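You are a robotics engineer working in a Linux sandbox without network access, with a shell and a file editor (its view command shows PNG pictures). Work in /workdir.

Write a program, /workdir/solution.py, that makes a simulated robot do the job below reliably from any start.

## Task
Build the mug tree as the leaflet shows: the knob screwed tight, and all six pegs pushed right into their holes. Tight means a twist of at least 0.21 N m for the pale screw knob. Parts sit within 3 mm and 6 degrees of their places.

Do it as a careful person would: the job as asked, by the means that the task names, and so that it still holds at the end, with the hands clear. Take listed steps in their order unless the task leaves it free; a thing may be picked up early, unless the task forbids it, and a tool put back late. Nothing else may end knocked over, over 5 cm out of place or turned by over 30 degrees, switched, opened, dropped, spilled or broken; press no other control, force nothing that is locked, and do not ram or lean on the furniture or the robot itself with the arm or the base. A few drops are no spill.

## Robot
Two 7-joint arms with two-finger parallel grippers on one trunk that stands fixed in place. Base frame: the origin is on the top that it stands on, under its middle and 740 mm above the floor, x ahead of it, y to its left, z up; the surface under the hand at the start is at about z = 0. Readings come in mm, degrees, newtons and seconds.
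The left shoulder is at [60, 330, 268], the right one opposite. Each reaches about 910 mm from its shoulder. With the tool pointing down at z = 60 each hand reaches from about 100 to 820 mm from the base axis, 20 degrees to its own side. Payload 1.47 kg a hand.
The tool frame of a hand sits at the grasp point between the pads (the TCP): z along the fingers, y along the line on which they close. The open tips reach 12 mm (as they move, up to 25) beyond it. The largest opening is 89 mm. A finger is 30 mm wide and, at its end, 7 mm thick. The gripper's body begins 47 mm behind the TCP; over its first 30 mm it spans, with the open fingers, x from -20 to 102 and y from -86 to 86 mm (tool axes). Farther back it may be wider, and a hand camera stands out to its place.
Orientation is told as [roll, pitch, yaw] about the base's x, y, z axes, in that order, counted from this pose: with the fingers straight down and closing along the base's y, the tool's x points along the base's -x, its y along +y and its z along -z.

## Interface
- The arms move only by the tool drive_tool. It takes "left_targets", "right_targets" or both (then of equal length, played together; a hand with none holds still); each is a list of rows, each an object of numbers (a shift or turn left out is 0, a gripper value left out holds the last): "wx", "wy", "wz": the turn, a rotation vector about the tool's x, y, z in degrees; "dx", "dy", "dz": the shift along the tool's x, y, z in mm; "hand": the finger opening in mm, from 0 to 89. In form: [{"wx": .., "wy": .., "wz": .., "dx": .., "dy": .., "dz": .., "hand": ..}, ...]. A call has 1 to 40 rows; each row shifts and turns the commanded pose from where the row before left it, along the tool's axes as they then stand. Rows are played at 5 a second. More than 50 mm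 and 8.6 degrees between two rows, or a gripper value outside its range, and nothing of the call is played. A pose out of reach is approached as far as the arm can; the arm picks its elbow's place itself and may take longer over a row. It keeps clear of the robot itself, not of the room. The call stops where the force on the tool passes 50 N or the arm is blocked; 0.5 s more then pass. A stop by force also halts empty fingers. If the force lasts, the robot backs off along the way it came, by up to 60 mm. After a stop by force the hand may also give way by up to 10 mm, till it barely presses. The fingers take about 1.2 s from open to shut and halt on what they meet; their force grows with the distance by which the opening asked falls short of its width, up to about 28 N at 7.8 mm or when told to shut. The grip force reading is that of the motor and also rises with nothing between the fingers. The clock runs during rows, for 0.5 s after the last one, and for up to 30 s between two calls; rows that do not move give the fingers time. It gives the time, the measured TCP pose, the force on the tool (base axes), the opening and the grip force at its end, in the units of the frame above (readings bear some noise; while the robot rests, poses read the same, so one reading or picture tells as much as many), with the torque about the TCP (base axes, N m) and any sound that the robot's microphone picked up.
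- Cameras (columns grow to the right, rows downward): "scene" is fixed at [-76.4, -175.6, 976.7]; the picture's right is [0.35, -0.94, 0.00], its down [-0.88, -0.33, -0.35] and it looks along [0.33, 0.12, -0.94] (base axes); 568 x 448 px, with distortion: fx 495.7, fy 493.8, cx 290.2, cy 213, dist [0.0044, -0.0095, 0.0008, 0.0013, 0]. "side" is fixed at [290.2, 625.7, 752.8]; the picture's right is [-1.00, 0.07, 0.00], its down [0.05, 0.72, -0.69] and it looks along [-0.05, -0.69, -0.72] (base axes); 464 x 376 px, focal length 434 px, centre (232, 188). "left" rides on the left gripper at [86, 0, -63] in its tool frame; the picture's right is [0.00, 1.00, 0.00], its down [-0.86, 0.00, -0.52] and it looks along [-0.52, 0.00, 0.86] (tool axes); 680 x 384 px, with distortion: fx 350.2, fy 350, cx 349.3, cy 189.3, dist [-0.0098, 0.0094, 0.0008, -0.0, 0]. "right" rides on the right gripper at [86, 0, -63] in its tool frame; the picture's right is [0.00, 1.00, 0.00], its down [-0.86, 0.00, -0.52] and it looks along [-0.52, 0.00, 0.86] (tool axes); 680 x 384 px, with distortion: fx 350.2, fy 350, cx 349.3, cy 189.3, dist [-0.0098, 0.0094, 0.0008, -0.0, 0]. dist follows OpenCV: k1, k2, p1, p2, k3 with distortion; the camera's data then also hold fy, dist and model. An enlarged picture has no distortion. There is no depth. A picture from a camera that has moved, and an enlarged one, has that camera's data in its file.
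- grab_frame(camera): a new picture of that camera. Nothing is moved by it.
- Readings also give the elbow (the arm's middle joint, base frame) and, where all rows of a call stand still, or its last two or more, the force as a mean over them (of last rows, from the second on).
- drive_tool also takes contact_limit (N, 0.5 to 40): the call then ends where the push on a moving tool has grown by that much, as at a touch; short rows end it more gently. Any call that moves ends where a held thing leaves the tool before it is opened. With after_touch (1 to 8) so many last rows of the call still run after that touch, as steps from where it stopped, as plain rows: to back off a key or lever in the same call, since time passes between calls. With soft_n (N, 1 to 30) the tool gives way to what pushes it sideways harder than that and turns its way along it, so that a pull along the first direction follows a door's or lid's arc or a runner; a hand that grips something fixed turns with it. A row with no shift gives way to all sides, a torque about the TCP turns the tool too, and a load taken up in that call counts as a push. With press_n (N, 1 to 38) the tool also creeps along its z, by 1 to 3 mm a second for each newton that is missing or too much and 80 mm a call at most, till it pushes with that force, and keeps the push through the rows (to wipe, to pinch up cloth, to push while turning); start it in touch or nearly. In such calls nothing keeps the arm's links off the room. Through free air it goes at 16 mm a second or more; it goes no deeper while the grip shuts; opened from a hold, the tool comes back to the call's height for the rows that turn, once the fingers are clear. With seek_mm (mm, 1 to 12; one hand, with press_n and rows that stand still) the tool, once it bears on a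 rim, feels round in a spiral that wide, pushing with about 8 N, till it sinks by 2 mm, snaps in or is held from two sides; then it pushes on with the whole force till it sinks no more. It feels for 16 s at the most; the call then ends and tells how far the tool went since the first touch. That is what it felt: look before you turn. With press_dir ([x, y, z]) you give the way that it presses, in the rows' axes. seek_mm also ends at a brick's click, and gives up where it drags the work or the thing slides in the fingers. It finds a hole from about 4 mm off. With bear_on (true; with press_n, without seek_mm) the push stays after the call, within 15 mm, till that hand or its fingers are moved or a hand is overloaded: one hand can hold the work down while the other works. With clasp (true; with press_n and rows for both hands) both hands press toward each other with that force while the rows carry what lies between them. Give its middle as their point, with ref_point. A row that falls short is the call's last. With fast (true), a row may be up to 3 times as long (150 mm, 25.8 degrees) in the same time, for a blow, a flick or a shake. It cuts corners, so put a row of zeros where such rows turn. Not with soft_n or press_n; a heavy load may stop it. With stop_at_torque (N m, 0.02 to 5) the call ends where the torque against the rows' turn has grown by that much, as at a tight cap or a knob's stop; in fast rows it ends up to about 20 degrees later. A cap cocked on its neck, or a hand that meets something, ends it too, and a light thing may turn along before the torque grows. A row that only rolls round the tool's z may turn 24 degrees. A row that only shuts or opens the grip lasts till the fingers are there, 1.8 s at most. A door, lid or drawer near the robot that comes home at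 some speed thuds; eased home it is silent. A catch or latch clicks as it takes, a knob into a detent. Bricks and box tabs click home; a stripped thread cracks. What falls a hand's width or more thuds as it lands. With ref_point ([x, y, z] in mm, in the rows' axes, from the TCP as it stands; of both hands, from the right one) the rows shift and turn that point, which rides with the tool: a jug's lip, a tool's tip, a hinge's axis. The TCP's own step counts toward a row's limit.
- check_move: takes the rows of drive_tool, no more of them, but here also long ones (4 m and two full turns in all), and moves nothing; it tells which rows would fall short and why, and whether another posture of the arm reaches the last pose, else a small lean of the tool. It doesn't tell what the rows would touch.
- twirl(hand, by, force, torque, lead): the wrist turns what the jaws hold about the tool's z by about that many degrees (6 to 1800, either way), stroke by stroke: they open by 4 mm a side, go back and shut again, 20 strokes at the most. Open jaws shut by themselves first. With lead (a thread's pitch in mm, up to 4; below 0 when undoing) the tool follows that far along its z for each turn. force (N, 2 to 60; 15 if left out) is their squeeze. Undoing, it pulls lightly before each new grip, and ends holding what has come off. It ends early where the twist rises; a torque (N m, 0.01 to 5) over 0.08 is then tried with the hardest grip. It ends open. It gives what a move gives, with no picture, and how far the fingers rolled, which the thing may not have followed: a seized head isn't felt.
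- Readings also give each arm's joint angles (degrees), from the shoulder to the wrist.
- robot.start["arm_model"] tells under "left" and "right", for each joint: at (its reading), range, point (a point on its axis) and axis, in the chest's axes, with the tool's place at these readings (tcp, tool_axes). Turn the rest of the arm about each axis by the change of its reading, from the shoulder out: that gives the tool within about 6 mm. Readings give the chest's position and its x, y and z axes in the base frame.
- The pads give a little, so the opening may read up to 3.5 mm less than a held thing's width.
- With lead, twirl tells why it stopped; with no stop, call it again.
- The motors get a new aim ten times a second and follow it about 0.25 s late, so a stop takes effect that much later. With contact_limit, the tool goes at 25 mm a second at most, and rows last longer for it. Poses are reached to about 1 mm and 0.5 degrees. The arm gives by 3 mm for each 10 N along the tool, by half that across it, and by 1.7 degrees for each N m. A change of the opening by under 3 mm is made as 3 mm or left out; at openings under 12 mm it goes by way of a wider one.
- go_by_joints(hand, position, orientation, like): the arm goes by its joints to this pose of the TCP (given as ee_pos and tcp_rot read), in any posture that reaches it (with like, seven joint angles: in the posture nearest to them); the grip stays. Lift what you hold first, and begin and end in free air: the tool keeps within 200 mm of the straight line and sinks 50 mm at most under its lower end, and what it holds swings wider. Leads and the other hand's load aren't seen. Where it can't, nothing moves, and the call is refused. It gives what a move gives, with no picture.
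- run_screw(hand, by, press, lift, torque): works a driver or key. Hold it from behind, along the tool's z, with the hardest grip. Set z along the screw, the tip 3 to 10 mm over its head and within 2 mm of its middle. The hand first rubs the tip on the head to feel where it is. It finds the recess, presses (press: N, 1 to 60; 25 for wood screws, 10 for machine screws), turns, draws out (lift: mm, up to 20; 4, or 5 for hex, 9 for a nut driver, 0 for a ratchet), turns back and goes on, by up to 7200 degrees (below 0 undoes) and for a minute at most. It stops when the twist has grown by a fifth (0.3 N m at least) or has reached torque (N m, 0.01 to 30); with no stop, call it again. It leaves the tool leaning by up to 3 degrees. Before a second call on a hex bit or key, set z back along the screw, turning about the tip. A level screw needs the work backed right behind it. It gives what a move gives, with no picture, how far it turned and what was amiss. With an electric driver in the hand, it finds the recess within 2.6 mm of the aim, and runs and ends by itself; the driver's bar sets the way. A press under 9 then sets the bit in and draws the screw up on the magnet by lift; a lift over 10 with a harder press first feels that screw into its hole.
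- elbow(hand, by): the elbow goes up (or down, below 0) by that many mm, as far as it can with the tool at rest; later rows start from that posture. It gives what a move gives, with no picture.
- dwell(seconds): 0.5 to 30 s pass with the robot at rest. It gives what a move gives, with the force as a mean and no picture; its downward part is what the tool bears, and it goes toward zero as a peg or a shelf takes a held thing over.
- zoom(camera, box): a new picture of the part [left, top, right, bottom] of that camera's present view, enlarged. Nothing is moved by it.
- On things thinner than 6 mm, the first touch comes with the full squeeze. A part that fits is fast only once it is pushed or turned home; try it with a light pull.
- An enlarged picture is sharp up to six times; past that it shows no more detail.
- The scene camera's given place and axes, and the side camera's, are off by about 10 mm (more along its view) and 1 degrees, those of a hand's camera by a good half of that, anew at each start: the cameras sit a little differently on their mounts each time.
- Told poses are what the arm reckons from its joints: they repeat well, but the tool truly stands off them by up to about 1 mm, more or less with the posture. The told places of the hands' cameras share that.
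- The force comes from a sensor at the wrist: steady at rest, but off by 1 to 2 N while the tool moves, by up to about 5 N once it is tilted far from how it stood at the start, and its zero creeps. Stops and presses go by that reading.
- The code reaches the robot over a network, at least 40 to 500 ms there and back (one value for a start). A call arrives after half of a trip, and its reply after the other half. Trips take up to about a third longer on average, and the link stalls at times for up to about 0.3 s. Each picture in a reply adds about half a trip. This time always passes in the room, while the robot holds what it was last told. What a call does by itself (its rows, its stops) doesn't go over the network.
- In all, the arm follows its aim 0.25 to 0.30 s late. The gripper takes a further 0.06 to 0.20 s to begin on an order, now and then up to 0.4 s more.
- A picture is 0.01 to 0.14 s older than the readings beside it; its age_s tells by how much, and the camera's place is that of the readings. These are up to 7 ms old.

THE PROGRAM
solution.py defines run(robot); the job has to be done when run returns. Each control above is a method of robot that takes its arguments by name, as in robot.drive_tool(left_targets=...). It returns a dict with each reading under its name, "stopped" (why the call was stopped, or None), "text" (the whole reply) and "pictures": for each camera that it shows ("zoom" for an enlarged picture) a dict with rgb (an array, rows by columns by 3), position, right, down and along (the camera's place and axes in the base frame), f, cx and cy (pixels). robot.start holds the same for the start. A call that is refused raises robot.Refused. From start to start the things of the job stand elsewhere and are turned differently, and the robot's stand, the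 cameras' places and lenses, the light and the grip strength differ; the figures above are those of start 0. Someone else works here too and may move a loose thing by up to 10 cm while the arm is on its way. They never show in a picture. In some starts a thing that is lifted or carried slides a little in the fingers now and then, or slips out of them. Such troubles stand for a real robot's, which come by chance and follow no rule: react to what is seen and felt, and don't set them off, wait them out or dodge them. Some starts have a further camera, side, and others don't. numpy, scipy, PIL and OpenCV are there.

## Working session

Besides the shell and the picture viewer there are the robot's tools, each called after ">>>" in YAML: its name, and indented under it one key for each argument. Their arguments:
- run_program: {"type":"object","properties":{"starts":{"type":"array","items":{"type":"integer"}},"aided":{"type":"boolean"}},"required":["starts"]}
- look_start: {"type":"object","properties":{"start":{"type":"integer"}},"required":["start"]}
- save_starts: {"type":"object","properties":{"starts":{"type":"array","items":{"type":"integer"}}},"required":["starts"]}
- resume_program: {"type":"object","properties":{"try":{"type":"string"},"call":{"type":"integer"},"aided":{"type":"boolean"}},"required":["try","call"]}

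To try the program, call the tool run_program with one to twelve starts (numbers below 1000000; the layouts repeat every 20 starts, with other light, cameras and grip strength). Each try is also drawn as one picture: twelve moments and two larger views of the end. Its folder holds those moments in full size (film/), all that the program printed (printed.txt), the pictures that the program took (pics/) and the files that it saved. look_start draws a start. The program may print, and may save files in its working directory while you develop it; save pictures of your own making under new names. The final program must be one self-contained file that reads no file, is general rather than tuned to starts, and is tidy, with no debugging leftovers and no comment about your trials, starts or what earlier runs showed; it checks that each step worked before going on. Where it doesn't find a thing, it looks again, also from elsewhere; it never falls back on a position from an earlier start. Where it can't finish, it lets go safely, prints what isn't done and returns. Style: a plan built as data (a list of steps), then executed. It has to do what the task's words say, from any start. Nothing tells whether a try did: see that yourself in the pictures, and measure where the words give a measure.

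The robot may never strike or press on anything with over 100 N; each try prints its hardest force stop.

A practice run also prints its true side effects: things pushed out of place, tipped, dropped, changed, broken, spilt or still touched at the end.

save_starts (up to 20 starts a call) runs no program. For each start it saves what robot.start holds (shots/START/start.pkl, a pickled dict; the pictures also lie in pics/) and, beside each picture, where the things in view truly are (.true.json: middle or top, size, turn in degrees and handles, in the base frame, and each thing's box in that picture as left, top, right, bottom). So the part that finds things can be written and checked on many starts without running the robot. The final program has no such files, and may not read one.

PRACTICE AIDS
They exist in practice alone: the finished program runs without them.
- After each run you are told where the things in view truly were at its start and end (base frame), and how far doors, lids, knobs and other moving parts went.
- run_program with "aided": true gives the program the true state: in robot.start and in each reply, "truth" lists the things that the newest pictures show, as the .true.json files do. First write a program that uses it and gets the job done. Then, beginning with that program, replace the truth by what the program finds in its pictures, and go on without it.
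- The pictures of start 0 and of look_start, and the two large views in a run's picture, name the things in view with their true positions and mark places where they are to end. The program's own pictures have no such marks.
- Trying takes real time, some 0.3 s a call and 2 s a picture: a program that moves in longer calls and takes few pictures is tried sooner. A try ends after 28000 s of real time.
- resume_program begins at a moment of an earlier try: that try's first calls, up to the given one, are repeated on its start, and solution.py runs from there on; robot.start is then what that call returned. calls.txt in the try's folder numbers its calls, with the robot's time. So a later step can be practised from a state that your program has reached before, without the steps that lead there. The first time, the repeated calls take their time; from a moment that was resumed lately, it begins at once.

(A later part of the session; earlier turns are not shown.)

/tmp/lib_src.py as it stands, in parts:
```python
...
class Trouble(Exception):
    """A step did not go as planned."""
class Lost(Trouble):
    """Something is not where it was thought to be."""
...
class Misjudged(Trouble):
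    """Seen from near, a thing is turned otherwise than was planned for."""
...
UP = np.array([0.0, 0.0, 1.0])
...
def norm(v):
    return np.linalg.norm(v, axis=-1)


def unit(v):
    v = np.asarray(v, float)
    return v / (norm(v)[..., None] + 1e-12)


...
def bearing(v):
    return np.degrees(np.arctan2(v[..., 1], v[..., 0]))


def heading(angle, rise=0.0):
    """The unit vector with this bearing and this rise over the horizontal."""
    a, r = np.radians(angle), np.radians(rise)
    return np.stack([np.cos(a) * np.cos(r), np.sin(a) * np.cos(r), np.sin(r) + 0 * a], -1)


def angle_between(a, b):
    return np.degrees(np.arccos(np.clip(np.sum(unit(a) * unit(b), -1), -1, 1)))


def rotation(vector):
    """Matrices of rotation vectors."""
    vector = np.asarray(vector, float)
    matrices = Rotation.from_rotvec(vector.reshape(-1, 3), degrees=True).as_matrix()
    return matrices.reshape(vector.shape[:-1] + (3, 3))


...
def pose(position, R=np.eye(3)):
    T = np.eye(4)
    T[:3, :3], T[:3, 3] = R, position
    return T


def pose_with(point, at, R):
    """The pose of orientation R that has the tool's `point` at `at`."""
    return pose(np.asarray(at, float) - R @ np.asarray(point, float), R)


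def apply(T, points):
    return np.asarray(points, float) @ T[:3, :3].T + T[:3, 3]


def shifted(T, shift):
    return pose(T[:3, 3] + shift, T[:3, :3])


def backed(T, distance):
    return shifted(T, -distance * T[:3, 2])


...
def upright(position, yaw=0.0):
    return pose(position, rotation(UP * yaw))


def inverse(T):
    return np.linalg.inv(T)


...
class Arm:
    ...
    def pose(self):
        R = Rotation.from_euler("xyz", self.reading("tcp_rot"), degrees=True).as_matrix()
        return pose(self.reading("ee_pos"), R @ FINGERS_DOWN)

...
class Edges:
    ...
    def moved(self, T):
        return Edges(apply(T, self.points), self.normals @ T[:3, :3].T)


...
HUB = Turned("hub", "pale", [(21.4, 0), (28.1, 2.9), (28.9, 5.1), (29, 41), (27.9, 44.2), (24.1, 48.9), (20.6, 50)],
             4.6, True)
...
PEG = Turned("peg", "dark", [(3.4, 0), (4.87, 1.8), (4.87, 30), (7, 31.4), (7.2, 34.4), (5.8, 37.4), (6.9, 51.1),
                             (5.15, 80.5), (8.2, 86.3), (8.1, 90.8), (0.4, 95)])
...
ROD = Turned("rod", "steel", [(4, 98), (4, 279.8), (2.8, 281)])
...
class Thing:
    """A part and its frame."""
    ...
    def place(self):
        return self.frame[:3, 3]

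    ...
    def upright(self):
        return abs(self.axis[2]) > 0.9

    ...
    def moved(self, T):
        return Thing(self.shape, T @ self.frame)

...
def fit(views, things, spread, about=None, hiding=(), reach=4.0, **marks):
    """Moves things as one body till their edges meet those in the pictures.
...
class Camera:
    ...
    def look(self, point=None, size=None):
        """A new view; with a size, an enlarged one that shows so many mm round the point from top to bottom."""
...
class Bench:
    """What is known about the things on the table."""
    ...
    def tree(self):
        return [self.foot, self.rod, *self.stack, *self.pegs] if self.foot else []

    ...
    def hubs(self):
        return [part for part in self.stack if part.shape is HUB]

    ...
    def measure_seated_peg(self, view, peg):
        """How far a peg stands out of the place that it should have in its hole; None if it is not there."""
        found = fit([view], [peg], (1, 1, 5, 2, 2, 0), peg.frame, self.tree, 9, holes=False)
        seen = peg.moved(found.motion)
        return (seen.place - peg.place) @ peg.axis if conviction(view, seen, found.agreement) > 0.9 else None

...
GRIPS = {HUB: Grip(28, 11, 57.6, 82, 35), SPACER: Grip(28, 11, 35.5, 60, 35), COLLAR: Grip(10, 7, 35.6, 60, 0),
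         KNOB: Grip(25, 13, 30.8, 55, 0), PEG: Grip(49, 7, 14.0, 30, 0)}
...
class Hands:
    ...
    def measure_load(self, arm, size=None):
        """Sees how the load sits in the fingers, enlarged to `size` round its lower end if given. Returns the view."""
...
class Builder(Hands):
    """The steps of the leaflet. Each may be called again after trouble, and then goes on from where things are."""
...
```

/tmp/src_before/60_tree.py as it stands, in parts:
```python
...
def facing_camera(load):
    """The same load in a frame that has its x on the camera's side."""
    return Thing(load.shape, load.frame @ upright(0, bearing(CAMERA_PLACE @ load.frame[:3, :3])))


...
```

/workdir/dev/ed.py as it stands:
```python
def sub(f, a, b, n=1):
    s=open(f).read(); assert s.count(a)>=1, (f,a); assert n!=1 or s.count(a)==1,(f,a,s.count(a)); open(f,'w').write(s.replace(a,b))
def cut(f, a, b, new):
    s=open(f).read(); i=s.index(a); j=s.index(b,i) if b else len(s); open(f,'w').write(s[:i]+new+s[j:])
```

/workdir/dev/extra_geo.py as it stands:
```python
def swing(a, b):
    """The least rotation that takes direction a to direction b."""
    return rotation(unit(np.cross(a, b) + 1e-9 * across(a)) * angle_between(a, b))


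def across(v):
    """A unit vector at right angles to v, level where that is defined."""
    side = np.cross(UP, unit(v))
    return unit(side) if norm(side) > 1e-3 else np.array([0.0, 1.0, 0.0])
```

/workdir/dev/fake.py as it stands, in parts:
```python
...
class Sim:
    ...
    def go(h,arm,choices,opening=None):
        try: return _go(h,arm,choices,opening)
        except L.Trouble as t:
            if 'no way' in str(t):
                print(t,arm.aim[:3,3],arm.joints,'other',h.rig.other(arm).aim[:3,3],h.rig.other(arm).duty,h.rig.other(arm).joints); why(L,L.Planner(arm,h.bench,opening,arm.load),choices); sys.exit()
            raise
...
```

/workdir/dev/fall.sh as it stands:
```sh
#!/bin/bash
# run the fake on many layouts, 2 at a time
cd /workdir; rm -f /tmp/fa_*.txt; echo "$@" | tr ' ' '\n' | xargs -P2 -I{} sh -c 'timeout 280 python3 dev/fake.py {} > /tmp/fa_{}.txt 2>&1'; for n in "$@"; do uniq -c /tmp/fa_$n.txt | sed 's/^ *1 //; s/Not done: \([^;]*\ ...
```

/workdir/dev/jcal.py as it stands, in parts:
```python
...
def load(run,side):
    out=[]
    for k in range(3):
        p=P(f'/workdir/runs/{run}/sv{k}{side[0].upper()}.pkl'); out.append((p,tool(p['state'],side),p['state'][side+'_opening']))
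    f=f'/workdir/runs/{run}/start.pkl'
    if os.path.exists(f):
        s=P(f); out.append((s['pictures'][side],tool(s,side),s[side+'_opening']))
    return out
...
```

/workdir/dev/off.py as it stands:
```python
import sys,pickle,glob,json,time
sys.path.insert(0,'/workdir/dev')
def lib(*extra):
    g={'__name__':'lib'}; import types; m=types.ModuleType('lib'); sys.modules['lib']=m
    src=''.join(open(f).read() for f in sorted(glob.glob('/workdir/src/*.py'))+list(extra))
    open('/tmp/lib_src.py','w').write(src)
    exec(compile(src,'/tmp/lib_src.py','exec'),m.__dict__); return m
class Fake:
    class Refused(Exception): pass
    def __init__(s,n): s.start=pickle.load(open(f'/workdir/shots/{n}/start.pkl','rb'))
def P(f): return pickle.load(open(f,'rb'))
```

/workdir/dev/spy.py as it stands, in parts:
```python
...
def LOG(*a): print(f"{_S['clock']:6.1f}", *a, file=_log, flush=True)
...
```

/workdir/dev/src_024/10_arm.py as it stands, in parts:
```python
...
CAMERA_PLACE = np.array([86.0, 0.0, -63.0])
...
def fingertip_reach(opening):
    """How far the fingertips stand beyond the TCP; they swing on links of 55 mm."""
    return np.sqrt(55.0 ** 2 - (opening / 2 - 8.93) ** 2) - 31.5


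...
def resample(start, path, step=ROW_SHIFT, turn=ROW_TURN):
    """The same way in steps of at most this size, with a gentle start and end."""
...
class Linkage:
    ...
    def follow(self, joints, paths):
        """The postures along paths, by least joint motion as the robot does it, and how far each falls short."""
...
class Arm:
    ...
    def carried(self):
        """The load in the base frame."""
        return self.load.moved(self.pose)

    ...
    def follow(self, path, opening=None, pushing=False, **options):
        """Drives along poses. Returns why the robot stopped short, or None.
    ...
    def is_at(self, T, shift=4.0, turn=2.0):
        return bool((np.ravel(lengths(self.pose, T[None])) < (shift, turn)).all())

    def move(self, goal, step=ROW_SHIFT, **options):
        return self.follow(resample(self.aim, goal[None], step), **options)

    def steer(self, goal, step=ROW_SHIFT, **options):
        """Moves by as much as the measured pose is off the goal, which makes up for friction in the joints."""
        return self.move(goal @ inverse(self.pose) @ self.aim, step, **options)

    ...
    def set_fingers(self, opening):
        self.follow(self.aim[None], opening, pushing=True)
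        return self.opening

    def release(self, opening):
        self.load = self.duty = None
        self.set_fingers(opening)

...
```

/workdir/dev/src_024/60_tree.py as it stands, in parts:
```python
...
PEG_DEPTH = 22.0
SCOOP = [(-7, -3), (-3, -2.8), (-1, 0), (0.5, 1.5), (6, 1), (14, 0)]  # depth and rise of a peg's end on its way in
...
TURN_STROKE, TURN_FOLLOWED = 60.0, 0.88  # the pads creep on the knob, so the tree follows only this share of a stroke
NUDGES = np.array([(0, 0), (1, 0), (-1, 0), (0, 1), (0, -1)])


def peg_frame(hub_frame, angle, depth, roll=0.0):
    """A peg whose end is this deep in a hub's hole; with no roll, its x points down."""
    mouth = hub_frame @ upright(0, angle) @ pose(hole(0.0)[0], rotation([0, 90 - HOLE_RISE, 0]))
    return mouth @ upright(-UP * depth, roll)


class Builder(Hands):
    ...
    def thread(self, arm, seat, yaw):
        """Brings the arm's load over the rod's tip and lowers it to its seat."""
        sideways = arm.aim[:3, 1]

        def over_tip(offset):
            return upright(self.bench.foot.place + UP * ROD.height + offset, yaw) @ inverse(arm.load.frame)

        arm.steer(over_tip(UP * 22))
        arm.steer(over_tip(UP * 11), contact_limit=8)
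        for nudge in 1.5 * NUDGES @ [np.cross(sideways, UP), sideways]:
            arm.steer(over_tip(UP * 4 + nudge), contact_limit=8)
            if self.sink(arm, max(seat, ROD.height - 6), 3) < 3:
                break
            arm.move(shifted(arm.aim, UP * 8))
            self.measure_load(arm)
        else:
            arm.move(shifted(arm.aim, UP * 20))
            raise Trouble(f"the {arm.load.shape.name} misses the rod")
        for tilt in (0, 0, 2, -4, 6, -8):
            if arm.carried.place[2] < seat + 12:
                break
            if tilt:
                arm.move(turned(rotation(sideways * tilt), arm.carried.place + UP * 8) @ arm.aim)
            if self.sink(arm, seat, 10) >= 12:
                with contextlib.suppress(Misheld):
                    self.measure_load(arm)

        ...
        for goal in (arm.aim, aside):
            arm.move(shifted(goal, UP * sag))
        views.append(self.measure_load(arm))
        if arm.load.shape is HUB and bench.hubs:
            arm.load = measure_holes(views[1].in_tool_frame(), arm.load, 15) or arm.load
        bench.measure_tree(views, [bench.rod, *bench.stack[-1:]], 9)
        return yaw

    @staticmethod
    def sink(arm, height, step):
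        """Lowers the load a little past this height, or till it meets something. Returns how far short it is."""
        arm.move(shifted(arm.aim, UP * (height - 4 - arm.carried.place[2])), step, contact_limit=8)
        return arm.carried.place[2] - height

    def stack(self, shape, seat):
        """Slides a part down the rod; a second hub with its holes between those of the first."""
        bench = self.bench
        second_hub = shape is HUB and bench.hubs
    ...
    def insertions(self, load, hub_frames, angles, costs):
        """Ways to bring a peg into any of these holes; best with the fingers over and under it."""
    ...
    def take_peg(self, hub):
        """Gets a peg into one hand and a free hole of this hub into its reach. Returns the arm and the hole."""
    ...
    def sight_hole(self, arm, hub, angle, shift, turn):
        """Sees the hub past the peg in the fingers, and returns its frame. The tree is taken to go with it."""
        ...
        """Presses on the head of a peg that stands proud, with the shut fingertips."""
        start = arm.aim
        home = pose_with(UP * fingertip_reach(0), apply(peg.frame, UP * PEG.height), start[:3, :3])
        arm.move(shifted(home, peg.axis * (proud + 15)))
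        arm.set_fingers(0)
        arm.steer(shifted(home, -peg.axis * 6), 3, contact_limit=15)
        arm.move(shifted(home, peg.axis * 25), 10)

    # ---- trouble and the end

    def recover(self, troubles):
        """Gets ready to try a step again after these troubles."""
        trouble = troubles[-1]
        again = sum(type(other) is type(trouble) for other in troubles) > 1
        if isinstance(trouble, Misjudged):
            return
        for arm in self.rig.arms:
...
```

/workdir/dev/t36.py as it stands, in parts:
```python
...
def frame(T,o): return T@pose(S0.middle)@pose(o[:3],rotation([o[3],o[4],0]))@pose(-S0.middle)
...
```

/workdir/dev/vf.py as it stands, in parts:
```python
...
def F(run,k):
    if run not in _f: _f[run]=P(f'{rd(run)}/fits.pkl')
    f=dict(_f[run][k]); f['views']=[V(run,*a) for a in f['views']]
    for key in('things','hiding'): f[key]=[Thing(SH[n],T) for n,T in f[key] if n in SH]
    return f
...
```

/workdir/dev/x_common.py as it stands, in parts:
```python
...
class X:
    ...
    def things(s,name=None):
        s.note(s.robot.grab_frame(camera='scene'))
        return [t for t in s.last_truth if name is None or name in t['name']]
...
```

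View /workdir/dev/m.png

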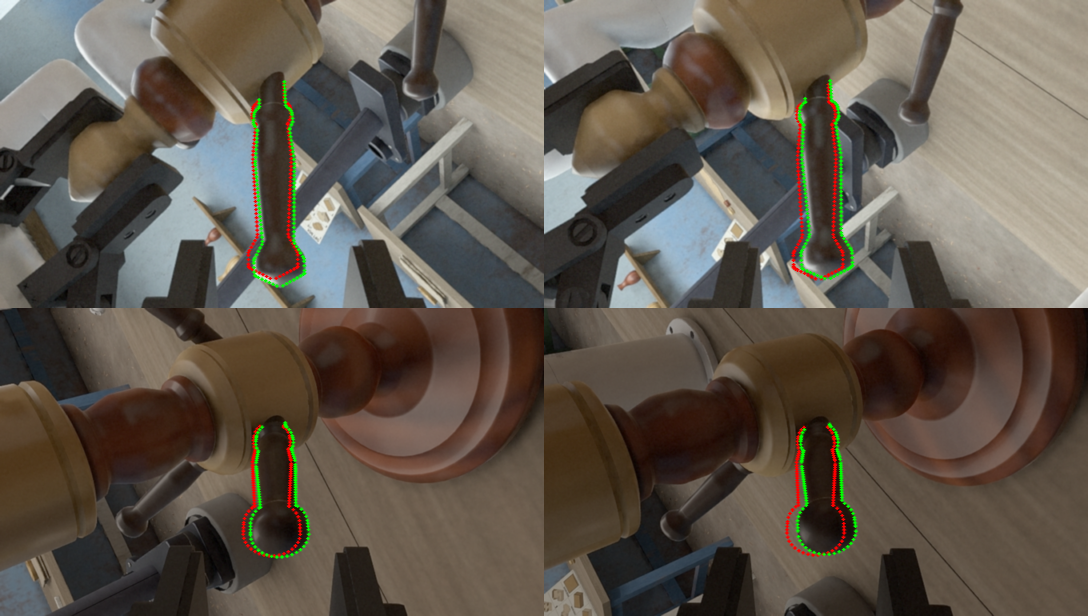

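```bash
cd /workdir && cat > dev/t50.py <<'EOF'
# variants of the proud measurement
import sys,re; sys.path.insert(0,'/workdir/dev')
from vf import *
rows=[]
for run in sys.argv[1:]:
    lines=open(f'runs/{run}/log.txt').read().split('\n')
    for i,l in enumerate(lines):
        if 'measure_seated_peg' in l:
            k=int(re.search(r'fit#(\d+)',l)[1]); f=F(run,k); peg=f['things'][0]; v=f['views'][0]; tree=f['hiding']
            T=v.truth; th=[t for t in T if 'hub' in t['name'] and abs(t['centre'][2]+5.5-peg.place[2]-14)<25]
            if not th: continue
            tp=min([t for t in T if t['name'].endswith('peg')],key=lambda t:norm(np.array(t['centre'])-peg.middle))
            c=np.array(tp['centre'])-np.array(th[0]['centre']); tr=(norm(c[:2])-49.3)*.78+(c[2]-20.3)*.62
            hub=min([t for t in tree if t.shape is HUB],key=lambda h:norm(h.middle-peg.place))
            a=(peg.moved(f['motion']).place-peg.place)@peg.axis
            out=[a]
            for sp in ((2,2,2,0,0,0),(1,1,1,0,0,0)):
                h=fit([v],[hub],sp,None,[t for t in tree if t is not hub and t.shape is not ROD]+[peg],3,holes=False)
                p=peg.moved(h.motion)
                for spread,sag in (((1,1,5,2,2,0),0),((0.3,0.3,5,1.5,1.5,0),2)):
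                    about=p.frame@pose(UP*11); q=p.moved(about@pose(0,rotation([0,sag,0]))@inverse(about))
                    g=fit([v],[q],spread,about,[t.moved(h.motion) for t in tree],9,holes=False)
                    out.append((q.moved(g.motion).place-p.place)@p.axis)
            rows.append([tr,*out]); print(run[-3:],k,np.round(rows[-1],1),'sight %.0f'%angle_between(v.eye-peg.middle,peg.axis),flush=True)
r=np.array(rows); e=r[:,1:]-r[:,:1]; print('mean',e.mean(0),'sd',e.std(0),'max',e.max(0),'min',e.min(0)); ok=r[:,0]<1.5; print('good: max',r[ok].max(0),'sd',r[ok].std(0))
EOF
python3 dev/t50.py $(cd runs; ls -d 024*) | tail -75
```

```text
102 75 [0.6 0.7 1.4 0.9 1.3 0.8] sight 27
102 89 [-0.   1.1  1.2  1.1  1.2  1.1] sight 27
102 103 [0.5 0.4 1.  0.7 0.9 0.7] sight 27
102 116 [-0.4  0.4  1.   0.9  0.9  0.9] sight 26
102 130 [-0.2 -0.4  0.9  0.8  0.6  0.5] sight 27
102 144 [-0.1 -0.2 -0.7 -0.8 -0.7 -0.7] sight 27
104 70 [0.  0.4 0.6 0.5 0.6 0.5] sight 29
104 84 [ 0.6 -0.1  0.5  0.4  0.4  0.3] sight 30
104 98 [0.  0.4 0.6 0.4 0.5 0.4] sight 30
104 112 [-0.5 -0.2  0.2  0.4  0.2  0.3] sight 29
104 126 [ 0.4 -0.   0.1  0.1  0.   0.1] sight 30
104 140 [-0.4  0.1 -0.2 -0.2 -0.2 -0.2] sight 30
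105 70 [0.5 1.1 1.5 1.3 1.5 1.3] sight 29
105 84 [0.1 1.6 1.7 1.5 1.7 1.5] sight 29
105 98 [0.6 2.5 2.6 2.6 2.6 2.6] sight 30
105 112 [-0.   0.8  1.2  0.9  1.2  0.9] sight 30
105 126 [-0.6  1.4  1.5  1.4  1.5  1.4] sight 29
105 140 [0.6 1.  1.2 1.1 1.2 1.1] sight 30
106 76 [0.2 0.6 0.6 0.4 0.6 0.4] sight 27
106 90 [0.4 1.3 1.1 0.8 1.1 0.9] sight 27
106 104 [-0.   0.2  0.5  0.3  0.5  0.4] sight 65
106 118 [ 0.5 -0.1 -0.4 -0.5 -0.3 -0.5] sight 65
106 132 [-0.   1.1  1.1  0.6  1.   0.6] sight 63
106 146 [3.2 3.  2.6 2.5 2.7 2.6] sight 64
107 67 [ 0.1 -0.4  0.8  0.9  0.7  0.7] sight 28
107 81 [ 0.4 -0.3  0.5  0.4  0.4  0.3] sight 27
107 95 [ 0.7 -0.7 -0.5 -0.7 -0.5 -0.7] sight 28
107 108 [-0.1  1.8  2.8  2.8  2.6  2.6] sight 27
107 122 [0.7 1.5 2.  1.8 1.8 1.6] sight 28
107 136 [ 0.1 -0.4  0.9  1.6  0.7  1.3] sight 28
108 76 [0.4 0.2 0.6 0.4 0.6 0.6] sight 28
108 90 [-0.4  0.5  0.8  0.6  0.8  0.6] sight 27
108 104 [-0.7  0.6  0.9  0.8  0.8  0.7] sight 28
108 117 [-0.5  0.3 -0.3 -0.5 -0.2 -0.4] sight 29
108 131 [0.1 0.2 0.8 0.8 0.7 0.7] sight 28
108 145 [0.3 0.7 0.8 0.9 0.9 1. ] sight 29
109 77 [ 0.4 -0.5  0.4  0.4  0.2  0.2] sight 29
109 143 [0.2 0.6 0.8 0.6 0.7 0.6] sight 29
109 157 [0.2 0.2 0.5 0.4 0.3 0.3] sight 30
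109 171 [ 0.1 -0.4  0.9  0.8  0.6  0.5] sight 30
109 292 [0.2 0.9 0.2 0.1 0.3 0.1] sight 50
109 398 [0.1 0.6 0.2 0.1 0.2 0.1] sight 70
110 69 [0.1 0.1 0.4 0.2 0.3 0.2] sight 32
110 83 [ 0.8 -0.1  0.2  0.1  0.2  0.1] sight 31
110 97 [ 0.8 -0.2  0.1 -0.   0.1 -0. ] sight 31
110 110 [ 0.4 -0.9 -1.4 -1.1 -1.2 -0.9] sight 32
110 124 [ 0.4 -0.2 -0.1 -0.  -0.1 -0. ] sight 32
110 138 [-0.2 -0.5 -0.4 -0.3 -0.4 -0.3] sight 31
111 75 [0.8 0.9 1.4 1.3 1.4 1.2] sight 28
111 89 [0.1 1.9 2.  2.  1.9 1.9] sight 27
111 103 [0.1 2.2 2.3 2.2 2.3 2.2] sight 27
111 117 [0.1 1.9 2.1 2.2 2.1 2.2] sight 28
111 131 [ 0.1  0.2 -0.6 -0.6 -0.5 -0.6] sight 65
111 145 [-0.5 -0.1 -0.3 -0.4 -0.3 -0.4] sight 66
113 89 [-0.1  0.9  0.8  0.6  0.8  0.7] sight 28
113 103 [-0.4  1.   0.7  0.3  0.7  0.4] sight 28
113 117 [0.2 0.5 0.7 0.6 0.7 0.6] sight 28
113 131 [0.4 0.1 0.9 0.8 0.7 0.6] sight 27
113 145 [0.2 0.5 0.4 0.2 0.4 0.3] sight 28
113 159 [-0.   0.4  0.1 -0.   0.2  0. ] sight 28
114 75 [0.2 1.  0.9 0.5 0.9 0.6] sight 29
114 89 [0.1 1.7 1.5 1.  1.5 1. ] sight 29
114 103 [-0.1  1.2  1.3  0.7  1.3  0.7] sight 29
114 116 [0.3 0.7 0.7 0.5 0.7 0.6] sight 29
114 130 [0.1 1.3 1.6 1.7 1.5 1.6] sight 28
114 144 [-0.3  1.1  1.2  1.2  1.3  1.2] sight 29
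118 69 [0.7 1.2 1.4 1.2 1.4 1.3] sight 28
118 83 [-0.3  0.4  1.5  1.3  1.3  1.2] sight 28
118 97 [-0.1  1.3  1.5  1.4  1.5  1.4] sight 28
118 110 [0.1 0.5 1.9 1.8 1.7 1.7] sight 27
118 124 [0.2 0.6 1.5 1.5 1.3 1.4] sight 28
118 138 [-0.3  0.   0.8  1.   0.6  0.9] sight 28
mean [0.42 0.67 0.57 0.63 0.54] sd [0.81 0.86 0.85 0.83 0.82] max [2.04 2.95 2.89 2.69 2.67] min [-1.41 -1.78 -1.44 -1.6  -1.42]
good: max [0.8  2.48 2.84 2.78 2.65 2.64] sd [0.35 0.72 0.79 0.77 0.76 0.74]
```

```bash
cd /workdir && wc -l dev/fake.py && grep -n -i "peg" dev/fake.py | cut -c1-260; cat dev/ed.py; cat dev/build.sh
```

```text
214 dev/fake.py
28:                sh={'hub':HUB,'spacer':SPACER,'collar':COLLAR,'knob':KNOB,'peg':PEG}[nm.split()[-1]]
29:                s.things.append(Thing(sh,shifted(lying(sh,t['yaw']+180),c) if t['tilt'] else upright(c+UP*8*(sh is PEG),t['yaw'])))
31:        s.sockets=[t.place.copy() for t in s.things if t.shape is PEG]
61:            if t.shape is PEG:
71:            if u.shape is PEG and a['o']<5 and norm(q[:2])<6 and q[2]<95: return True
77:                if t.shape is PEG and any(norm(p-m)<30 for m,_ in s.holes()):
85:                elif t.upright and (t.shape is not PEG or p[2]<20): t.frame=upright(p*[1,1,0],t.yaw)
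137:                            if u is t or (t.shape is PEG and u.shape is PEG): u.frame=shifted(u.frame,d)
138:                        if t.shape is PEG: s.sockets=[p+d for p in s.sockets]
143:        if a['held'] and a['held'][0].shape is PEG and any(norm(a['held'][0].place-m)<30 for m,_ in s.holes()): pass
148:            if s.obst([u for u in s.things if u is t or t.shape is u.shape is PEG and t.upright and t.place[2]<9],t.shape is not PEG or t.place[2]>9).gap(np.r_[p+UP*70,0][None]*[1,1,0,0]+[0,0,22,0])[0]>(45 if t.shape is not PEG else 52) and -40<p[0]<680 an
178:            if sh is ROD: prof=np.array([(4,max([98]+[u.place[2]+u.shape.height for u in s.tree[2:] if u.shape is not PEG])),*prof[1:]])
180:            lo=20 if sh is PEG and (t.upright and t.place[2]<9) else 24 if sh is PEG and t in s.tree else -1
182:            rings=apply(t.frame,Turned('','',prof).rings(48)); items.append((norm(t.middle-v.eye)-(60 if sh is ROD or (sh is PEG and t.place[2]>100 and (v.eye-s.foot.place)@(t.axis*[1,1,0])>0) else 0)+200*(sh is FOOT),t,rings))
184:            for r0,r1 in zip(rings,rings[1:]): poly(np.r_[r0,r1],COL[t.shape.colour] if t not in s.tree or t.shape is PEG else tuple(int(c*(1-.12*(s.tree.index(t)%2))) for c in COL[t.shape.colour]))
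def sub(f, a, b, n=1):
    s=open(f).read(); assert s.count(a)>=1, (f,a); assert n!=1 or s.count(a)==1,(f,a,s.count(a)); open(f,'w').write(s.replace(a,b))
def cut(f, a, b, new):
    s=open(f).read(); i=s.index(a); j=s.index(b,i) if b else len(s); open(f,'w').write(s[:i]+new+s[j:])
#!/bin/bash
# build.sh [extra files]: concatenates src (+ extras) into solution.py
cd /workdir; cat src/*.py "$@" > solution.py; python3 -m py_compile solution.py
```

```bash
cd /workdir && grep -nE "stack>thread|thread>|=====" runs/024_start113/log.txt | sed 's/ J\[[^]]*\]//' | cut -c1-200 | sed -n 18,80p
```

```text
120: 165.3 l thread>sink>move n5 {'contact_limit': 8} p[ 304.1  173.   316. ] F[ 0.5  0.1 -0.8] tw-0.00 o57.7 STOP stopped in row 4 (left hand): the force on the tool changed by as much as was asked; 
121: 166.3 l stack>thread>move n1  p[ 304.9  172.4  323.6] F[ 0.1  0.  -1. ] tw-0.00 o57.7  
122: 166.3 PIC 21 left thread>measure_load>look [('foot',301,175,141,-98,0),('hub',301,175,123,-143,0),('hub',302,174,311,164,0),('spacer',301,175,174,46,0),('mallet',180,-449,120,45,0)]
125: 167.9 l thread>steer>move n1 {'contact_limit': 8} p[ 301.8  175.3  321.2] F[ 0.1  0.1 -0.8] tw0.00 o57.7  
126: 169.5 l thread>sink>move n5 {'contact_limit': 8} p[ 301.8  175.4  318.1] F[ 0.1  0.1  0.2] tw-0.00 o57.7 STOP stopped in row 4 (left hand): the force on the tool changed by as much as was asked; 
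127: 170.5 l stack>thread>move n1  p[ 301.5  175.5  325.9] F[ 0.2  0.3 -1.1] tw-0.00 o57.7  
128: 170.5 PIC 22 left thread>measure_load>look [('foot',301,175,141,-98,0),('hub',301,175,123,-143,0),('hub',299,177,314,164,0),('spacer',301,175,174,46,0),('mallet',180,-449,120,45,0)]
131: 172.1 l thread>steer>move n1 {'contact_limit': 8} p[ 304.   172.8  321.2] F[ 0.   0.3 -1. ] tw-0.00 o57.7  
132: 173.8 l thread>sink>move n5 {'contact_limit': 8} p[ 304.2  173.   315.7] F[ 0.3  0.4 -1.2] tw-0.00 o57.7 STOP stopped in row 5 (left hand): the force on the tool changed by as much as was asked; 
133: 174.8 l stack>thread>move n1  p[ 304.2  172.8  324.1] F[ 0.1  0.4 -0.6] tw-0.00 o57.7  
134: 174.8 PIC 23 left thread>measure_load>look [('foot',301,175,141,-98,0),('hub',301,175,123,-143,0),('hub',302,174,312,163,1),('spacer',301,175,174,46,0),('mallet',180,-449,120,45,0)]
137: 176.3 l thread>steer>move n1 {'contact_limit': 8} p[ 302.2  172.5  321.9] F[ 0.2  0.3 -0.9] tw-0.01 o57.7  
138: 178.1 l thread>sink>move n5 {'contact_limit': 8} p[ 302.6  172.   307.6] F[ 2.   1.7 -0.3] tw0.03 o57.7  
139: 182.2 l thread>sink>move n9 {'contact_limit': 8} p[ 302.9  172.5  237.1] F[ 0.1  0.6  1. ] tw0.01 o57.7 STOP stopped in row 9 (left hand): the force on the tool changed by as much as was asked; t
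174: 199.5 ===== short collar onto the rod
197: 230.4 l thread>steer>move n3  p[ 300.5  174.6  330.1] F[-0.2  0.5 -0.5] tw-0.02 o35.6  
198: 231.7 l thread>steer>move n1 {'contact_limit': 8} p[ 300.2  175.6  318.7] F[ 0.3  0.6  0. ] tw-0.02 o35.6  
199: 232.7 l thread>steer>move n1 {'contact_limit': 8} p[ 300.7  175.5  311.2] F[-0.1  0.5  0.1] tw-0.01 o35.6  
200: 234.7 l thread>sink>move n5 {'contact_limit': 8} p[ 301.3  174.5  305.4] F[ 0.1  0.5  0.5] tw-0.02 o35.6 STOP stopped in row 5 (left hand): the force on the tool changed by as much as was asked; 
201: 235.6 l stack>thread>move n1  p[ 301.   174.8  313. ] F[ 0.2  0.5 -0.5] tw-0.02 o35.6  
202: 235.6 PIC 33 left thread>measure_load>look [('foot',300,174,141,-97,0),('hub',300,174,123,-142,0),('hub',300,175,225,158,0),('spacer',300,174,174,47,0),('collar',301,174,297,-160,0),('mallet',180
205: 237.1 l thread>steer>move n1 {'contact_limit': 8} p[ 299.6  173.8  311.4] F[ 0.2  0.4 -0.4] tw-0.02 o35.6  
206: 239.1 l thread>sink>move n5 {'contact_limit': 8} p[ 300.3  174.1  305.2] F[ 0.4  0.6  0.4] tw-0.02 o35.6 STOP stopped in row 5 (left hand): the force on the tool changed by as much as was asked; 
207: 240.1 l stack>thread>move n1  p[ 298.8  173.6  312.8] F[-0.1  0.5 -0.4] tw-0.02 o35.6  
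208: 240.1 PIC 34 left thread>measure_load>look [('foot',300,174,141,-97,0),('hub',300,174,123,-142,0),('hub',300,174,225,158,0),('spacer',300,174,174,47,0),('collar',299,173,296,-160,0),('mallet',180
211: 241.5 l thread>steer>move n1 {'contact_limit': 8} p[ 302.2  176.4  312.1] F[ 0.1 -0.1 -0.2] tw-0.02 o35.6  
212: 243.2 l thread>sink>move n5 {'contact_limit': 8} p[ 302.5  176.1  307.2] F[ 0.   0.1  0.2] tw-0.01 o35.6 STOP stopped in row 5 (left hand): the force on the tool changed by as much as was asked; 
213: 244.2 l stack>thread>move n1  p[ 301.8  176.8  315.7] F[-0.1  0.5 -0.2] tw-0.02 o35.6  
214: 244.2 PIC 35 left thread>measure_load>look [('foot',300,174,141,-97,0),('hub',300,174,123,-142,0),('hub',300,174,225,158,0),('spacer',300,174,174,47,0),('collar',301,177,299,-160,0),('mallet',180
217: 245.9 l thread>steer>move n1 {'contact_limit': 8} p[ 301.3  173.9  310.6] F[ 0.6  0.3 -0.2] tw-0.02 o35.6  
218: 247.7 l thread>sink>move n5 {'contact_limit': 8} p[ 302.1  173.8  306.4] F[-0.5  0.6  0.4] tw-0.02 o35.6 STOP stopped in row 5 (left hand): the force on the tool changed by as much as was asked; 
219: 248.6 l stack>thread>move n1  p[ 301.8  174.   313.8] F[ 0.   0.2 -0.6] tw-0.02 o35.6  
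220: 248.6 PIC 36 left thread>measure_load>look [('foot',300,174,141,-97,0),('hub',300,174,123,-142,0),('hub',300,174,225,158,0),('spacer',300,174,174,47,0),('collar',302,174,298,-160,0),('mallet',180
223: 250.2 l thread>steer>move n1 {'contact_limit': 8} p[ 298.7  175.6  311.4] F[ 0.1  0.6 -0.4] tw-0.02 o35.6  
224: 252.1 l thread>sink>move n5 {'contact_limit': 8} p[ 299.4  175.6  305.7] F[ 1.1 -0.3  1.5] tw-0.02 o35.6 STOP stopped in row 5 (left hand): the force on the tool changed by as much as was asked; 
225: 253.0 l stack>thread>move n1  p[ 299.   176.3  312.6] F[ 0.1  0.6 -0.5] tw-0.02 o35.6  
226: 253.0 PIC 37 left thread>measure_load>look [('foot',300,174,141,-97,0),('hub',300,175,123,-142,0),('hub',300,175,225,158,0),('spacer',300,175,174,47,0),('collar',299,176,297,-160,0),('mallet',180
229: 254.5 l stack>thread>move n1  p[ 298.6  176.   332.8] F[ 0.1  0.1 -0.2] tw-0.03 o35.6  
241: 262.0 l thread>steer>move n3  p[ 300.1  174.7  329.2] F[ 0.1  0.6 -0.1] tw-0.02 o35.6  
242: 263.2 l thread>steer>move n1 {'contact_limit': 8} p[ 300.8  175.3  317.9] F[ 0.1  0.1 -0.4] tw-0.02 o35.6  
243: 264.3 l thread>steer>move n1 {'contact_limit': 8} p[ 300.6  174.9  311.5] F[ 0.3  0.4 -0.2] tw-0.01 o35.6  
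244: 266.2 l thread>sink>move n5 {'contact_limit': 8} p[ 300.6  174.4  304.8] F[-1.   0.9 -0.1] tw-0.02 o35.6 STOP stopped in row 5 (left hand): the force on the tool changed by as much as was asked; 
245: 267.1 l stack>thread>move n1  p[ 300.5  174.5  312.8] F[ 0.1  0.2  0.1] tw-0.03 o35.6  
246: 267.1 PIC 40 left thread>measure_load>look [('foot',300,174,141,-97,0),('hub',300,175,123,-142,0),('hub',300,175,225,158,0),('spacer',300,175,174,47,0),('collar',300,174,297,-160,0),('mallet',180
249: 268.7 l thread>steer>move n1 {'contact_limit': 8} p[ 299.3  173.3  311.2] F[ 0.   0.4 -0.5] tw-0.03 o35.6  
250: 270.5 l thread>sink>move n5 {'contact_limit': 8} p[ 300.1  173.3  305.7] F[ 0.   0.1  0.6] tw-0.02 o35.6 STOP stopped in row 5 (left hand): the force on the tool changed by as much as was asked; 
251: 271.6 l stack>thread>move n1  p[ 299.9  173.6  313.5] F[ 0.2  0.3 -0.4] tw-0.02 o35.6  
252: 271.6 PIC 41 left thread>measure_load>look [('foot',300,174,141,-97,0),('hub',300,175,123,-142,0),('hub',300,175,225,158,0),('spacer',300,175,174,47,0),('collar',299,173,297,-160,1),('mallet',180
255: 273.2 l thread>steer>move n1 {'contact_limit': 8} p[ 300.9  175.9  310.7] F[ 0.2  0.3 -0.5] tw-0.02 o35.6  
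256: 275.0 l thread>sink>move n5 {'contact_limit': 8} p[ 301.2  174.9  305.5] F[-0.1  0.4  0.5] tw-0.03 o35.6 STOP stopped in row 5 (left hand): the force on the tool changed by as much as was asked; 
257: 276.0 l stack>thread>move n1  p[ 301.7  176.5  313.2] F[ 0.2  0.3 -0.5] tw-0.03 o35.6  
258: 276.0 PIC 42 left thread>measure_load>look [('foot',300,174,141,-97,0),('hub',300,175,123,-142,0),('hub',300,175,225,158,0),('spacer',300,175,174,47,0),('collar',301,176,297,-160,0),('mallet',180
261: 277.6 l thread>steer>move n1 {'contact_limit': 8} p[ 301.3  172.8  311.7] F[ 0.3  0.8 -0.5] tw-0.03 o35.6  
262: 279.3 l thread>sink>move n5 {'contact_limit': 8} p[ 301.2  173.   306.2] F[-0.6  1.1  0.9] tw-0.02 o35.6 STOP stopped in row 5 (left hand): the force on the tool changed by as much as was asked; 
263: 280.4 l stack>thread>move n1  p[ 300.9  173.1  314.5] F[ 0.3  0.5 -0.5] tw-0.03 o35.6  
264: 280.4 PIC 43 left thread>measure_load>look [('foot',300,174,141,-97,0),('hub',300,175,123,-142,0),('hub',300,175,225,158,0),('spacer',300,175,174,47,0),('collar',301,173,298,-160,0),('mallet',180
267: 281.9 l thread>steer>move n1 {'contact_limit': 8} p[ 300.1  175.8  310.4] F[ 0.4  0.4 -0.2] tw-0.03 o35.6  
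268: 283.7 l thread>sink>move n5 {'contact_limit': 8} p[ 299.6  175.2  298.3] F[ 1.8 -1.1  0.1] tw-0.02 o35.6  
269: 285.9 l thread>sink>move n3 {'contact_limit': 8} p[ 299.8  175.1  276.3] F[ 0.5 -0.2  0.5] tw-0.03 o35.6 STOP stopped in row 3 (left hand): the force on the tool changed by as much as was asked; 
274: 289.3 ===== knob onto its thread
297: 322.9 r thread>steer>move n3  p[ 301.1  174.5  338.7] F[ 0.7 -0.3 -0.3] tw0.01 o30.4  
298: 324.1 r thread>steer>move n1 {'contact_limit': 8} p[ 300.7  174.7  329.2] F[ 0.5 -0.2 -0.4] tw0.00 o30.4  
299: 325.2 r thread>steer>move n1 {'contact_limit': 8} p[ 301.   174.4  320.4] F[ 0.5  0.  -0.5] tw0.01 o30.4  
```

```bash
cd /workdir && python3 - <<'EOF'
import sys; sys.path.insert(0,'dev')
from ed import *
f='src/60_tree.py'
sub(f,"NUDGES = np.array([(0, 0), (1, 0), (-1, 0), (0, 1), (0, -1)])\n",
"""ROD_NUDGES = [np.zeros(3), *heading(np.arange(45, 360, 90)), *1.8 * heading(np.arange(0, 360, 90))]
PEG_NUDGES = [(0, 0), (1.8, 0), (-1.8, 0), (3.6, 0), (0, 1), (-3.6, 0), (1.8, 1)]  # along the line of sight, and down
""")
sub(f,"for nudge in 1.5 * NUDGES @ [np.cross(sideways, UP), sideways]:","for nudge in ROD_NUDGES:")
cut(f,"    @staticmethod\n    def push_in(","    # ---- trouble and the end",'''    def line_up(self, arm, hub, angle, roll):
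        """Brings the peg just before its hole, and returns the frame of the hub as it is seen from there."""
        self.measure_load(arm, 100)
        goal = peg_frame(self.sight_hole(arm, hub, angle, 8, 60), angle, -22, roll) @ inverse(arm.load.frame)
        if not arm.is_at(goal, 60, 15):
            raise Misjudged("the peg and its hole are far out of line")
        arm.steer(goal, 10)
        self.measure_load(arm, 100)
        return self.sight_hole(arm, hub, angle, 2, 4)

    @staticmethod
    def push_in(arm, mouth, roll):
        """Scoops the peg's end into the hole that has this frame and pushes it home. Returns whether it got there.

        A peg that is held a little askew binds early, so it is home only when a push with a new grip gains nothing.
        """
        def depth():
            return (mouth[:3, 3] - arm.carried.place) @ axis

        def push_to(deep, step, limit):
            return arm.move(shifted(arm.aim, -axis * (deep - depth())), step, contact_limit=limit, pushing=True)

        axis = mouth[:3, 2]
        path = np.array([mouth @ upright([-rise, 0, -deep], roll) @ inverse(arm.load.frame) for deep, rise in SCOOP])
        arm.steer(path[0], 10)
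        free, reached = arm.force, -np.inf
        scoop = resample(arm.aim, arm.aim @ inverse(arm.pose) @ path, 1.5)
        if arm.follow(scoop, contact_limit=7, pushing=True) and -2.5 < depth() < 10:
            push_to(14, 1.5, 7)
        for _ in range(5 if depth() > 4 else 0):
            resists = push_to(max(depth(), PEG_DEPTH) + 4, 3, 13) or (arm.force - free) @ axis > 3
            if resists and (depth() < reached + 1.2 or reached > PEG_DEPTH + 1):
                return True
            reached = depth()
            if not 11 < reached < PEG_DEPTH + 8:
                break
            arm.regrip(GRIPS[PEG].least_opening)
        arm.move(shifted(arm.aim, axis * (30 + depth())), 8)
        return False

    def fit_peg(self, level):
        """Takes a peg and pushes it right into a free hole of the lower (0) or the upper (1) hub."""
        hub = self.bench.hubs[level]
        arm, angle = self.take_peg(hub)
        arm.load = arm.load.facing_camera()
        choices = self.insertions(arm.load, [hub.frame], [angle], [0])
        start = choices.manoeuvres[self.go(arm, choices)][0] @ arm.load.frame
        roll = bearing((inverse(peg_frame(hub.frame, angle, 0)) @ start)[:3, 0])
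        for farther, down in PEG_NUDGES:
            mouth = peg_frame(self.line_up(arm, hub, angle, roll), angle, 0)
            sight = unit(arm.carried.place - apply(arm.pose, CAMERA_PLACE))
            if self.push_in(arm, shifted(mouth, sight * farther + mouth[:3, 0] * down), roll):
                break
        else:
            raise Trouble("the peg does not go into its hole")
        arm.release(GRIPS[PEG].opening)
        arm.move(backed(arm.aim, 75), 20)
        peg = Thing(PEG, mouth @ pose(-UP * PEG_DEPTH))
        self.see_peg_home(arm, peg)
        self.bench.pegs.append(peg)
        self.filled.append((hub, angle))

    def see_peg_home(self, arm, peg):
        """Looks at a peg that has been let go, and presses on its head with shut fingertips if it stands proud."""
        start = arm.aim
        home = pose_with(UP * fingertip_reach(0), apply(peg.frame, UP * PEG.height), start[:3, :3])
        for allowed in (2.0, 3.0, 3.0):
            proud = self.bench.measure_seated_peg(self.cameras[arm].look(apply(peg.frame, UP * 50), 110), peg)
            if proud is None:
                raise Lost("the peg is not in its hole")
            if proud < allowed:
                return
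            arm.move(shifted(home, peg.axis * (proud + 15)))
            arm.set_fingers(0)
            arm.steer(shifted(home, -peg.axis * 6), 2, contact_limit=12)
            arm.move(shifted(home, peg.axis * 15), 10)
            arm.set_fingers(GRIPS[PEG].opening)
            arm.move(start)

''')
f='src/10_arm.py'
sub(f,'''    def release(self, opening):
''','''    def regrip(self, opening):
        """Stops pushing, lets go of a load that is held up by something else, and shuts the fingers on it anew."""
        self.move(self.pose, pushing=True)
        self.set_fingers(opening)
        self.set_fingers(0)

    def release(self, opening):
''')
EOF
sed -n 50,132p dev/fake.py | cut -c1-250
```

```text
        a['j']=j[0,0]; return s.reply()
    def poses(s,a,rows):
        T=a['T']; out=[]
        for r in rows: T=T@pose([r.get(k,0) for k in('dx','dy','dz')],rotation([r.get(k,0) for k in('wx','wy','wz')])); out.append(T)
        return np.array(out)
    def check_move(s,**k):
        (key,rows),=k.items(); a=s.arm[key.split('_')[0]]; _,short=a['lk'].follow(a['j'],resample(a['T'],s.poses(a,rows),30,6)[None])
        return dict(text='would fall short' if short.max()>8 else 'ok')
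    def blocked(s,a,T):
        if a['held']:
            t=a['held'][0]; F=T@a['held'][1]; p=F[:3,3]
            if t.shape is PEG:
                return any(norm(p-m)<30 and (m-p)@ax>22 for m,ax in s.holes())
            if norm((p-s.foot.place)[:2])<20 and p[2]>90:
                if norm((p-s.foot.place)[:2])>2.5: return p[2]<281
                return p[2]<(279.5 if t.shape is KNOB else max([98]+[u.place[2]+u.shape.height for u in s.tree[2:]]))
            return apply(F,t.shape.rings().reshape(-1,3))[:,2].min()<0
        tip=apply(T,[0,0,fingertip_reach(a['o'])]); c=min((apply(T,[x,0,fingertip_reach(a["o"])]) for x in (-15,15)),key=lambda p:p[2])
        if a['o']>55 and norm((c-s.foot.place)[:2])<70 and c[2]<19: return True
        for u in s.tree:
            q=apply(inverse(u.frame),tip)
            if u.shape is PEG and a['o']<5 and norm(q[:2])<6 and q[2]<95: return True
    def holes(s): return [(apply(h.frame,hole(g)[0]),h.frame[:3,:3]@hole(g)[1]) for h in s.tree if h.shape is HUB for g in HOLE_BEARINGS]
    def fingers(s,a,o):
        if o>a['o']+1:
            if a['held']:
                t=a['held'][0]; p=t.place; a['held']=None
                if t.shape is PEG and any(norm(p-m)<30 for m,_ in s.holes()):
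                    for m,ax in s.holes():
                        if norm(p-m)<30: s.err.append(norm(np.cross(p-m,ax))); s.rolls.append(round(float(np.degrees(np.arcsin(min(1,abs(a['T'][2,1])/.766)))))); t.frame=pose(m-22*ax,swing(UP,ax)); s.tree.append(t); s.things.remove(t)
                elif p[2]>90 and norm((p-s.foot.place)[:2])<20:
                    if t.upside_down: print('   UPSIDE DOWN ON ROD',t.shape.name)
                    if t.shape is not KNOB: t.frame=upright(s.foot.place+UP*max([98]+[u.place[2]+u.shape.height for u in s.tree[2:]]),t.yaw)
                    s.tree.append(t); s.things.remove(t)
                elif t.upside_down: t.frame=upright(p*[1,1,0],t.yaw)@turned(rotation([180,0,0]),t.shape.middle)
                elif t.upright and (t.shape is not PEG or p[2]<20): t.frame=upright(p*[1,1,0],t.yaw)
                else: t.frame=shifted(lying(t.shape,bearing(t.axis)),t.middle*[1,1,0])@upright(0,s.rng.uniform(0,360))
            a['fixed']=None; a['o']=min(o,88.8); a['tq']=0
        elif o<a['o']-1 and not a['held'] and not a['fixed']:
            a['o']=o
            for t in s.things+s.tree:
                if t.shape in GRIPS and o<10:
                    g=GRIPS[t.shape]; q=apply(inverse(a['T'])@t.frame,UP*g.height)
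                    if abs(q[0])<15 and abs(q[1])<12 and -10<q[2]<fingertip_reach(g.width):
                        a['o']=g.width
                        if t in s.tree: a['fixed']=t
                        else: a['held']=(t,pose([0,-q[1],0])@inverse(a['T'])@t.frame); s.carry=0
    err=[]
    def drive_tool(s,contact_limit=None,stop_at_torque=None,press_n=None,press_dir=None,bear_on=None,seek_mm=None,**k):
        (key,rows),=k.items(); side=key.split('_')[0]; a=s.arm[side]; stop=None
        assert 1<=len(rows)<=40
        for r in rows:
            sh,tu=norm(np.array([r.get(k,0) for k in('dx','dy','dz')])),np.array([r.get(k,0) for k in('wx','wy','wz')])
            assert sh<=50 and (norm(tu)<=8.6 or (norm(tu[:2])<1e-3 and abs(tu[2])<=24)),r
        for r,T in zip(rows,s.poses(a,rows)):
            if 'hand' in r: s.clock+=abs(max(r['hand'],a['o']*bool(a['held'] or a['fixed']))-a['o'])/75; s.fingers(a,r['hand'])
            d=norm(T[:3,3]-a['T'][:3,3]); s.clock+=max(.2,d/25 if contact_limit else 0)
            if contact_limit:
                for q in line(a['T'],T,int(d*3)+1):
                    if s.blocked(a,q): T=q; stop='the force on the tool changed by as much as was asked'; break
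            turn=-bearing((T@inverse(a['T']))[:3,0]); f=a['fixed']
            if f and f.shape is KNOB and s.screwed>=2500 and not s.pressed(side):
                dd=(T[:3,3]-a['T'][:3,3])*[1,1,0]
                if norm(dd)>.5 and T[2,3]>a.get('z0',0)+3:
                    for u in s.tree: u.frame=shifted(u.frame,dd)
            if not f: a['z0']=T[2,3]
            if f and f.shape is KNOB:
                if s.screwed<2500 or s.pressed(side):
                    s.screwed+=turn; f.frame=upright(s.foot.place+UP*max(270,279-s.screwed/360*1.25)); a['tq']=np.clip((s.screwed-2500)/60,0,.29)
                    if stop_at_torque and a['tq']>stop_at_torque: stop='the torque grew'
                else:
                    for u in s.tree: u.frame=turned(rotation(-UP*turn*.9),s.foot.place.copy())@u.frame
            elif f: f.frame=turned(rotation(-UP*turn),s.foot.place.copy())@f.frame
            j,short=a['lk'].follow(a['j'],T[None,None]); a['j']=j[0,0]; a['T']=T; s.j3=max(s.j3,abs(a['j'][2]))
            if short.max()>4: print('   SHORT',side,a['j'],short); a['T']=a['lk'].forward(a['j'][None])[0][0]
            if a['held']:
                t=a['held'][0]; t.frame=T@a['held'][1]; s.carry+=d
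                if s.drop and t.shape.name==s.drop and s.carry>150:
                    s.drop=None; a['held']=None; a['o']=0; stop='left the tool'; y=s.rng.uniform(0,360); t.frame=shifted(upright(0,y)@turned(rotation([180,0,0]),t.shape.middle) if os.environ.get('FLIP') else lying(t.shape,y)@upright(0,y*7),s.spot(t))
                elif s.slide and t.shape.name==s.slide[0] and s.carry>float(s.slide[2]):
                    a['held']=(t,a['held'][1]@pose(-UP*float(s.slide[1]))); t.frame=T@a['held'][1]; s.slide=None; print('   SLID at',t.place)
            s.room(side,a)
            if s.mv:
```

```bash
cd /workdir && python3 - <<'EOF'
import sys; sys.path.insert(0,'dev')
from ed import *
sub('dev/fake.py',"                        if t in s.tree: a['fixed']=t\n","                        if t in s.tree and t.shape is PEG: s.tree.remove(t); s.things.append(t); s.err.pop(); s.rolls.pop()\n                        if t in s.tree: a['fixed']=t\n")
EOF
cat > dev/sab2.py <<'EOF'


# ======== dev saboteur: spoils the estimate of the held peg, and fakes proud pegs
_line_up = Builder.line_up
_errs = [0, 3.0, -2.0, 0, 2.0, -3.0]
def sab_line_up(self, arm, *a):
    r = _line_up(self, arm, *a); self._true_load = arm.load
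    e = _errs[len(self.bench.pegs)]
    arm.load = arm.load.moved(pose(unit(arm.load.place - CAMERA_PLACE) * e)); LOG('SABOTAGE load', e)
    return r
Builder.line_up = sab_line_up
_push_in = Builder.push_in
def sab_push_in(self, arm, *a):
    r = _push_in(arm, *a); arm.load = self._true_load; LOG('PUSHED', r); return r
Builder.push_in = sab_push_in
_seated = Bench.measure_seated_peg; _once = set()
def sab_seated(self, view, peg):
    r = _seated(self, view, peg); LOG('PROUD', r)
    if r is not None and len(self.pegs) not in _once:
        _once.add(len(self.pegs)); return max(r, 2.1)
    return r
Bench.measure_seated_peg = sab_seated
EOF
dev/fall.sh 9 6; SPY=1 X=/workdir/dev/sab2.py dev/fall.sh 3 11; grep -n "SPY\|'X'" dev/fake.py | cut -c1-200
```

```text
== layout 9 
   [32, 71, 109, 146, 181, 251, 353, 403, 460, 515, 567, 621, 674, 685] calls 421 pics 90 gap (4.6, 'right ball21 [ 235. -281.  110.] cyl t=490') j3 103 err 0.1 rolls [70, 90, 88, 89, 90, 89] cpu 96
== layout 6 
   [28, 68, 105, 158, 193, 268, 368, 426, 479, 532, 575, 628, 684, 695] calls 428 pics 92 gap (4.3, 'right ball29 [-101.  -98.  344.] cyl t=393') j3 124 err 0.1 rolls [88, 89, 90, 70, 70, 70] cpu 127
== layout 3 
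[30, 69, 107, 157, 191, 233, 334, 391, 454, 515, 572, 633, 692, 701] real 94 cpu 85
   [30, 69, 107, 157, 191, 233, 334, 391, 454, 515, 572, 633, 692, 701] calls 450 pics 95 gap (4.3, 'right ball12 [337. -61. 313.] balls t=622') j3 88 err 0.1 rolls [90, 90, 90, 90, 90, 70] cpu 94
== layout 11 
[30, 69, 108, 146, 246, 286, 388, 446, 505, 567, 630, 694, 754, 765] real 120 cpu 108
   [30, 69, 108, 146, 246, 286, 388, 446, 505, 567, 630, 694, 754, 765] calls 472 pics 99 gap (3.4, 'right ball17 [ 278.   38.  279.] balls t=748') j3 92 err 0.1 rolls [88, 88, 90, 88, 89, 90] cpu 119
5:if os.environ.get('SPY'): os.makedirs('/tmp/spy%s'%sys.argv[1],exist_ok=True); os.chdir('/tmp/spy%s'%sys.argv[1])
6:L=lib(*['/workdir/dev/spy.py',*os.environ.get('X','').split()]*bool(os.environ.get('SPY'))); from lib import *
```

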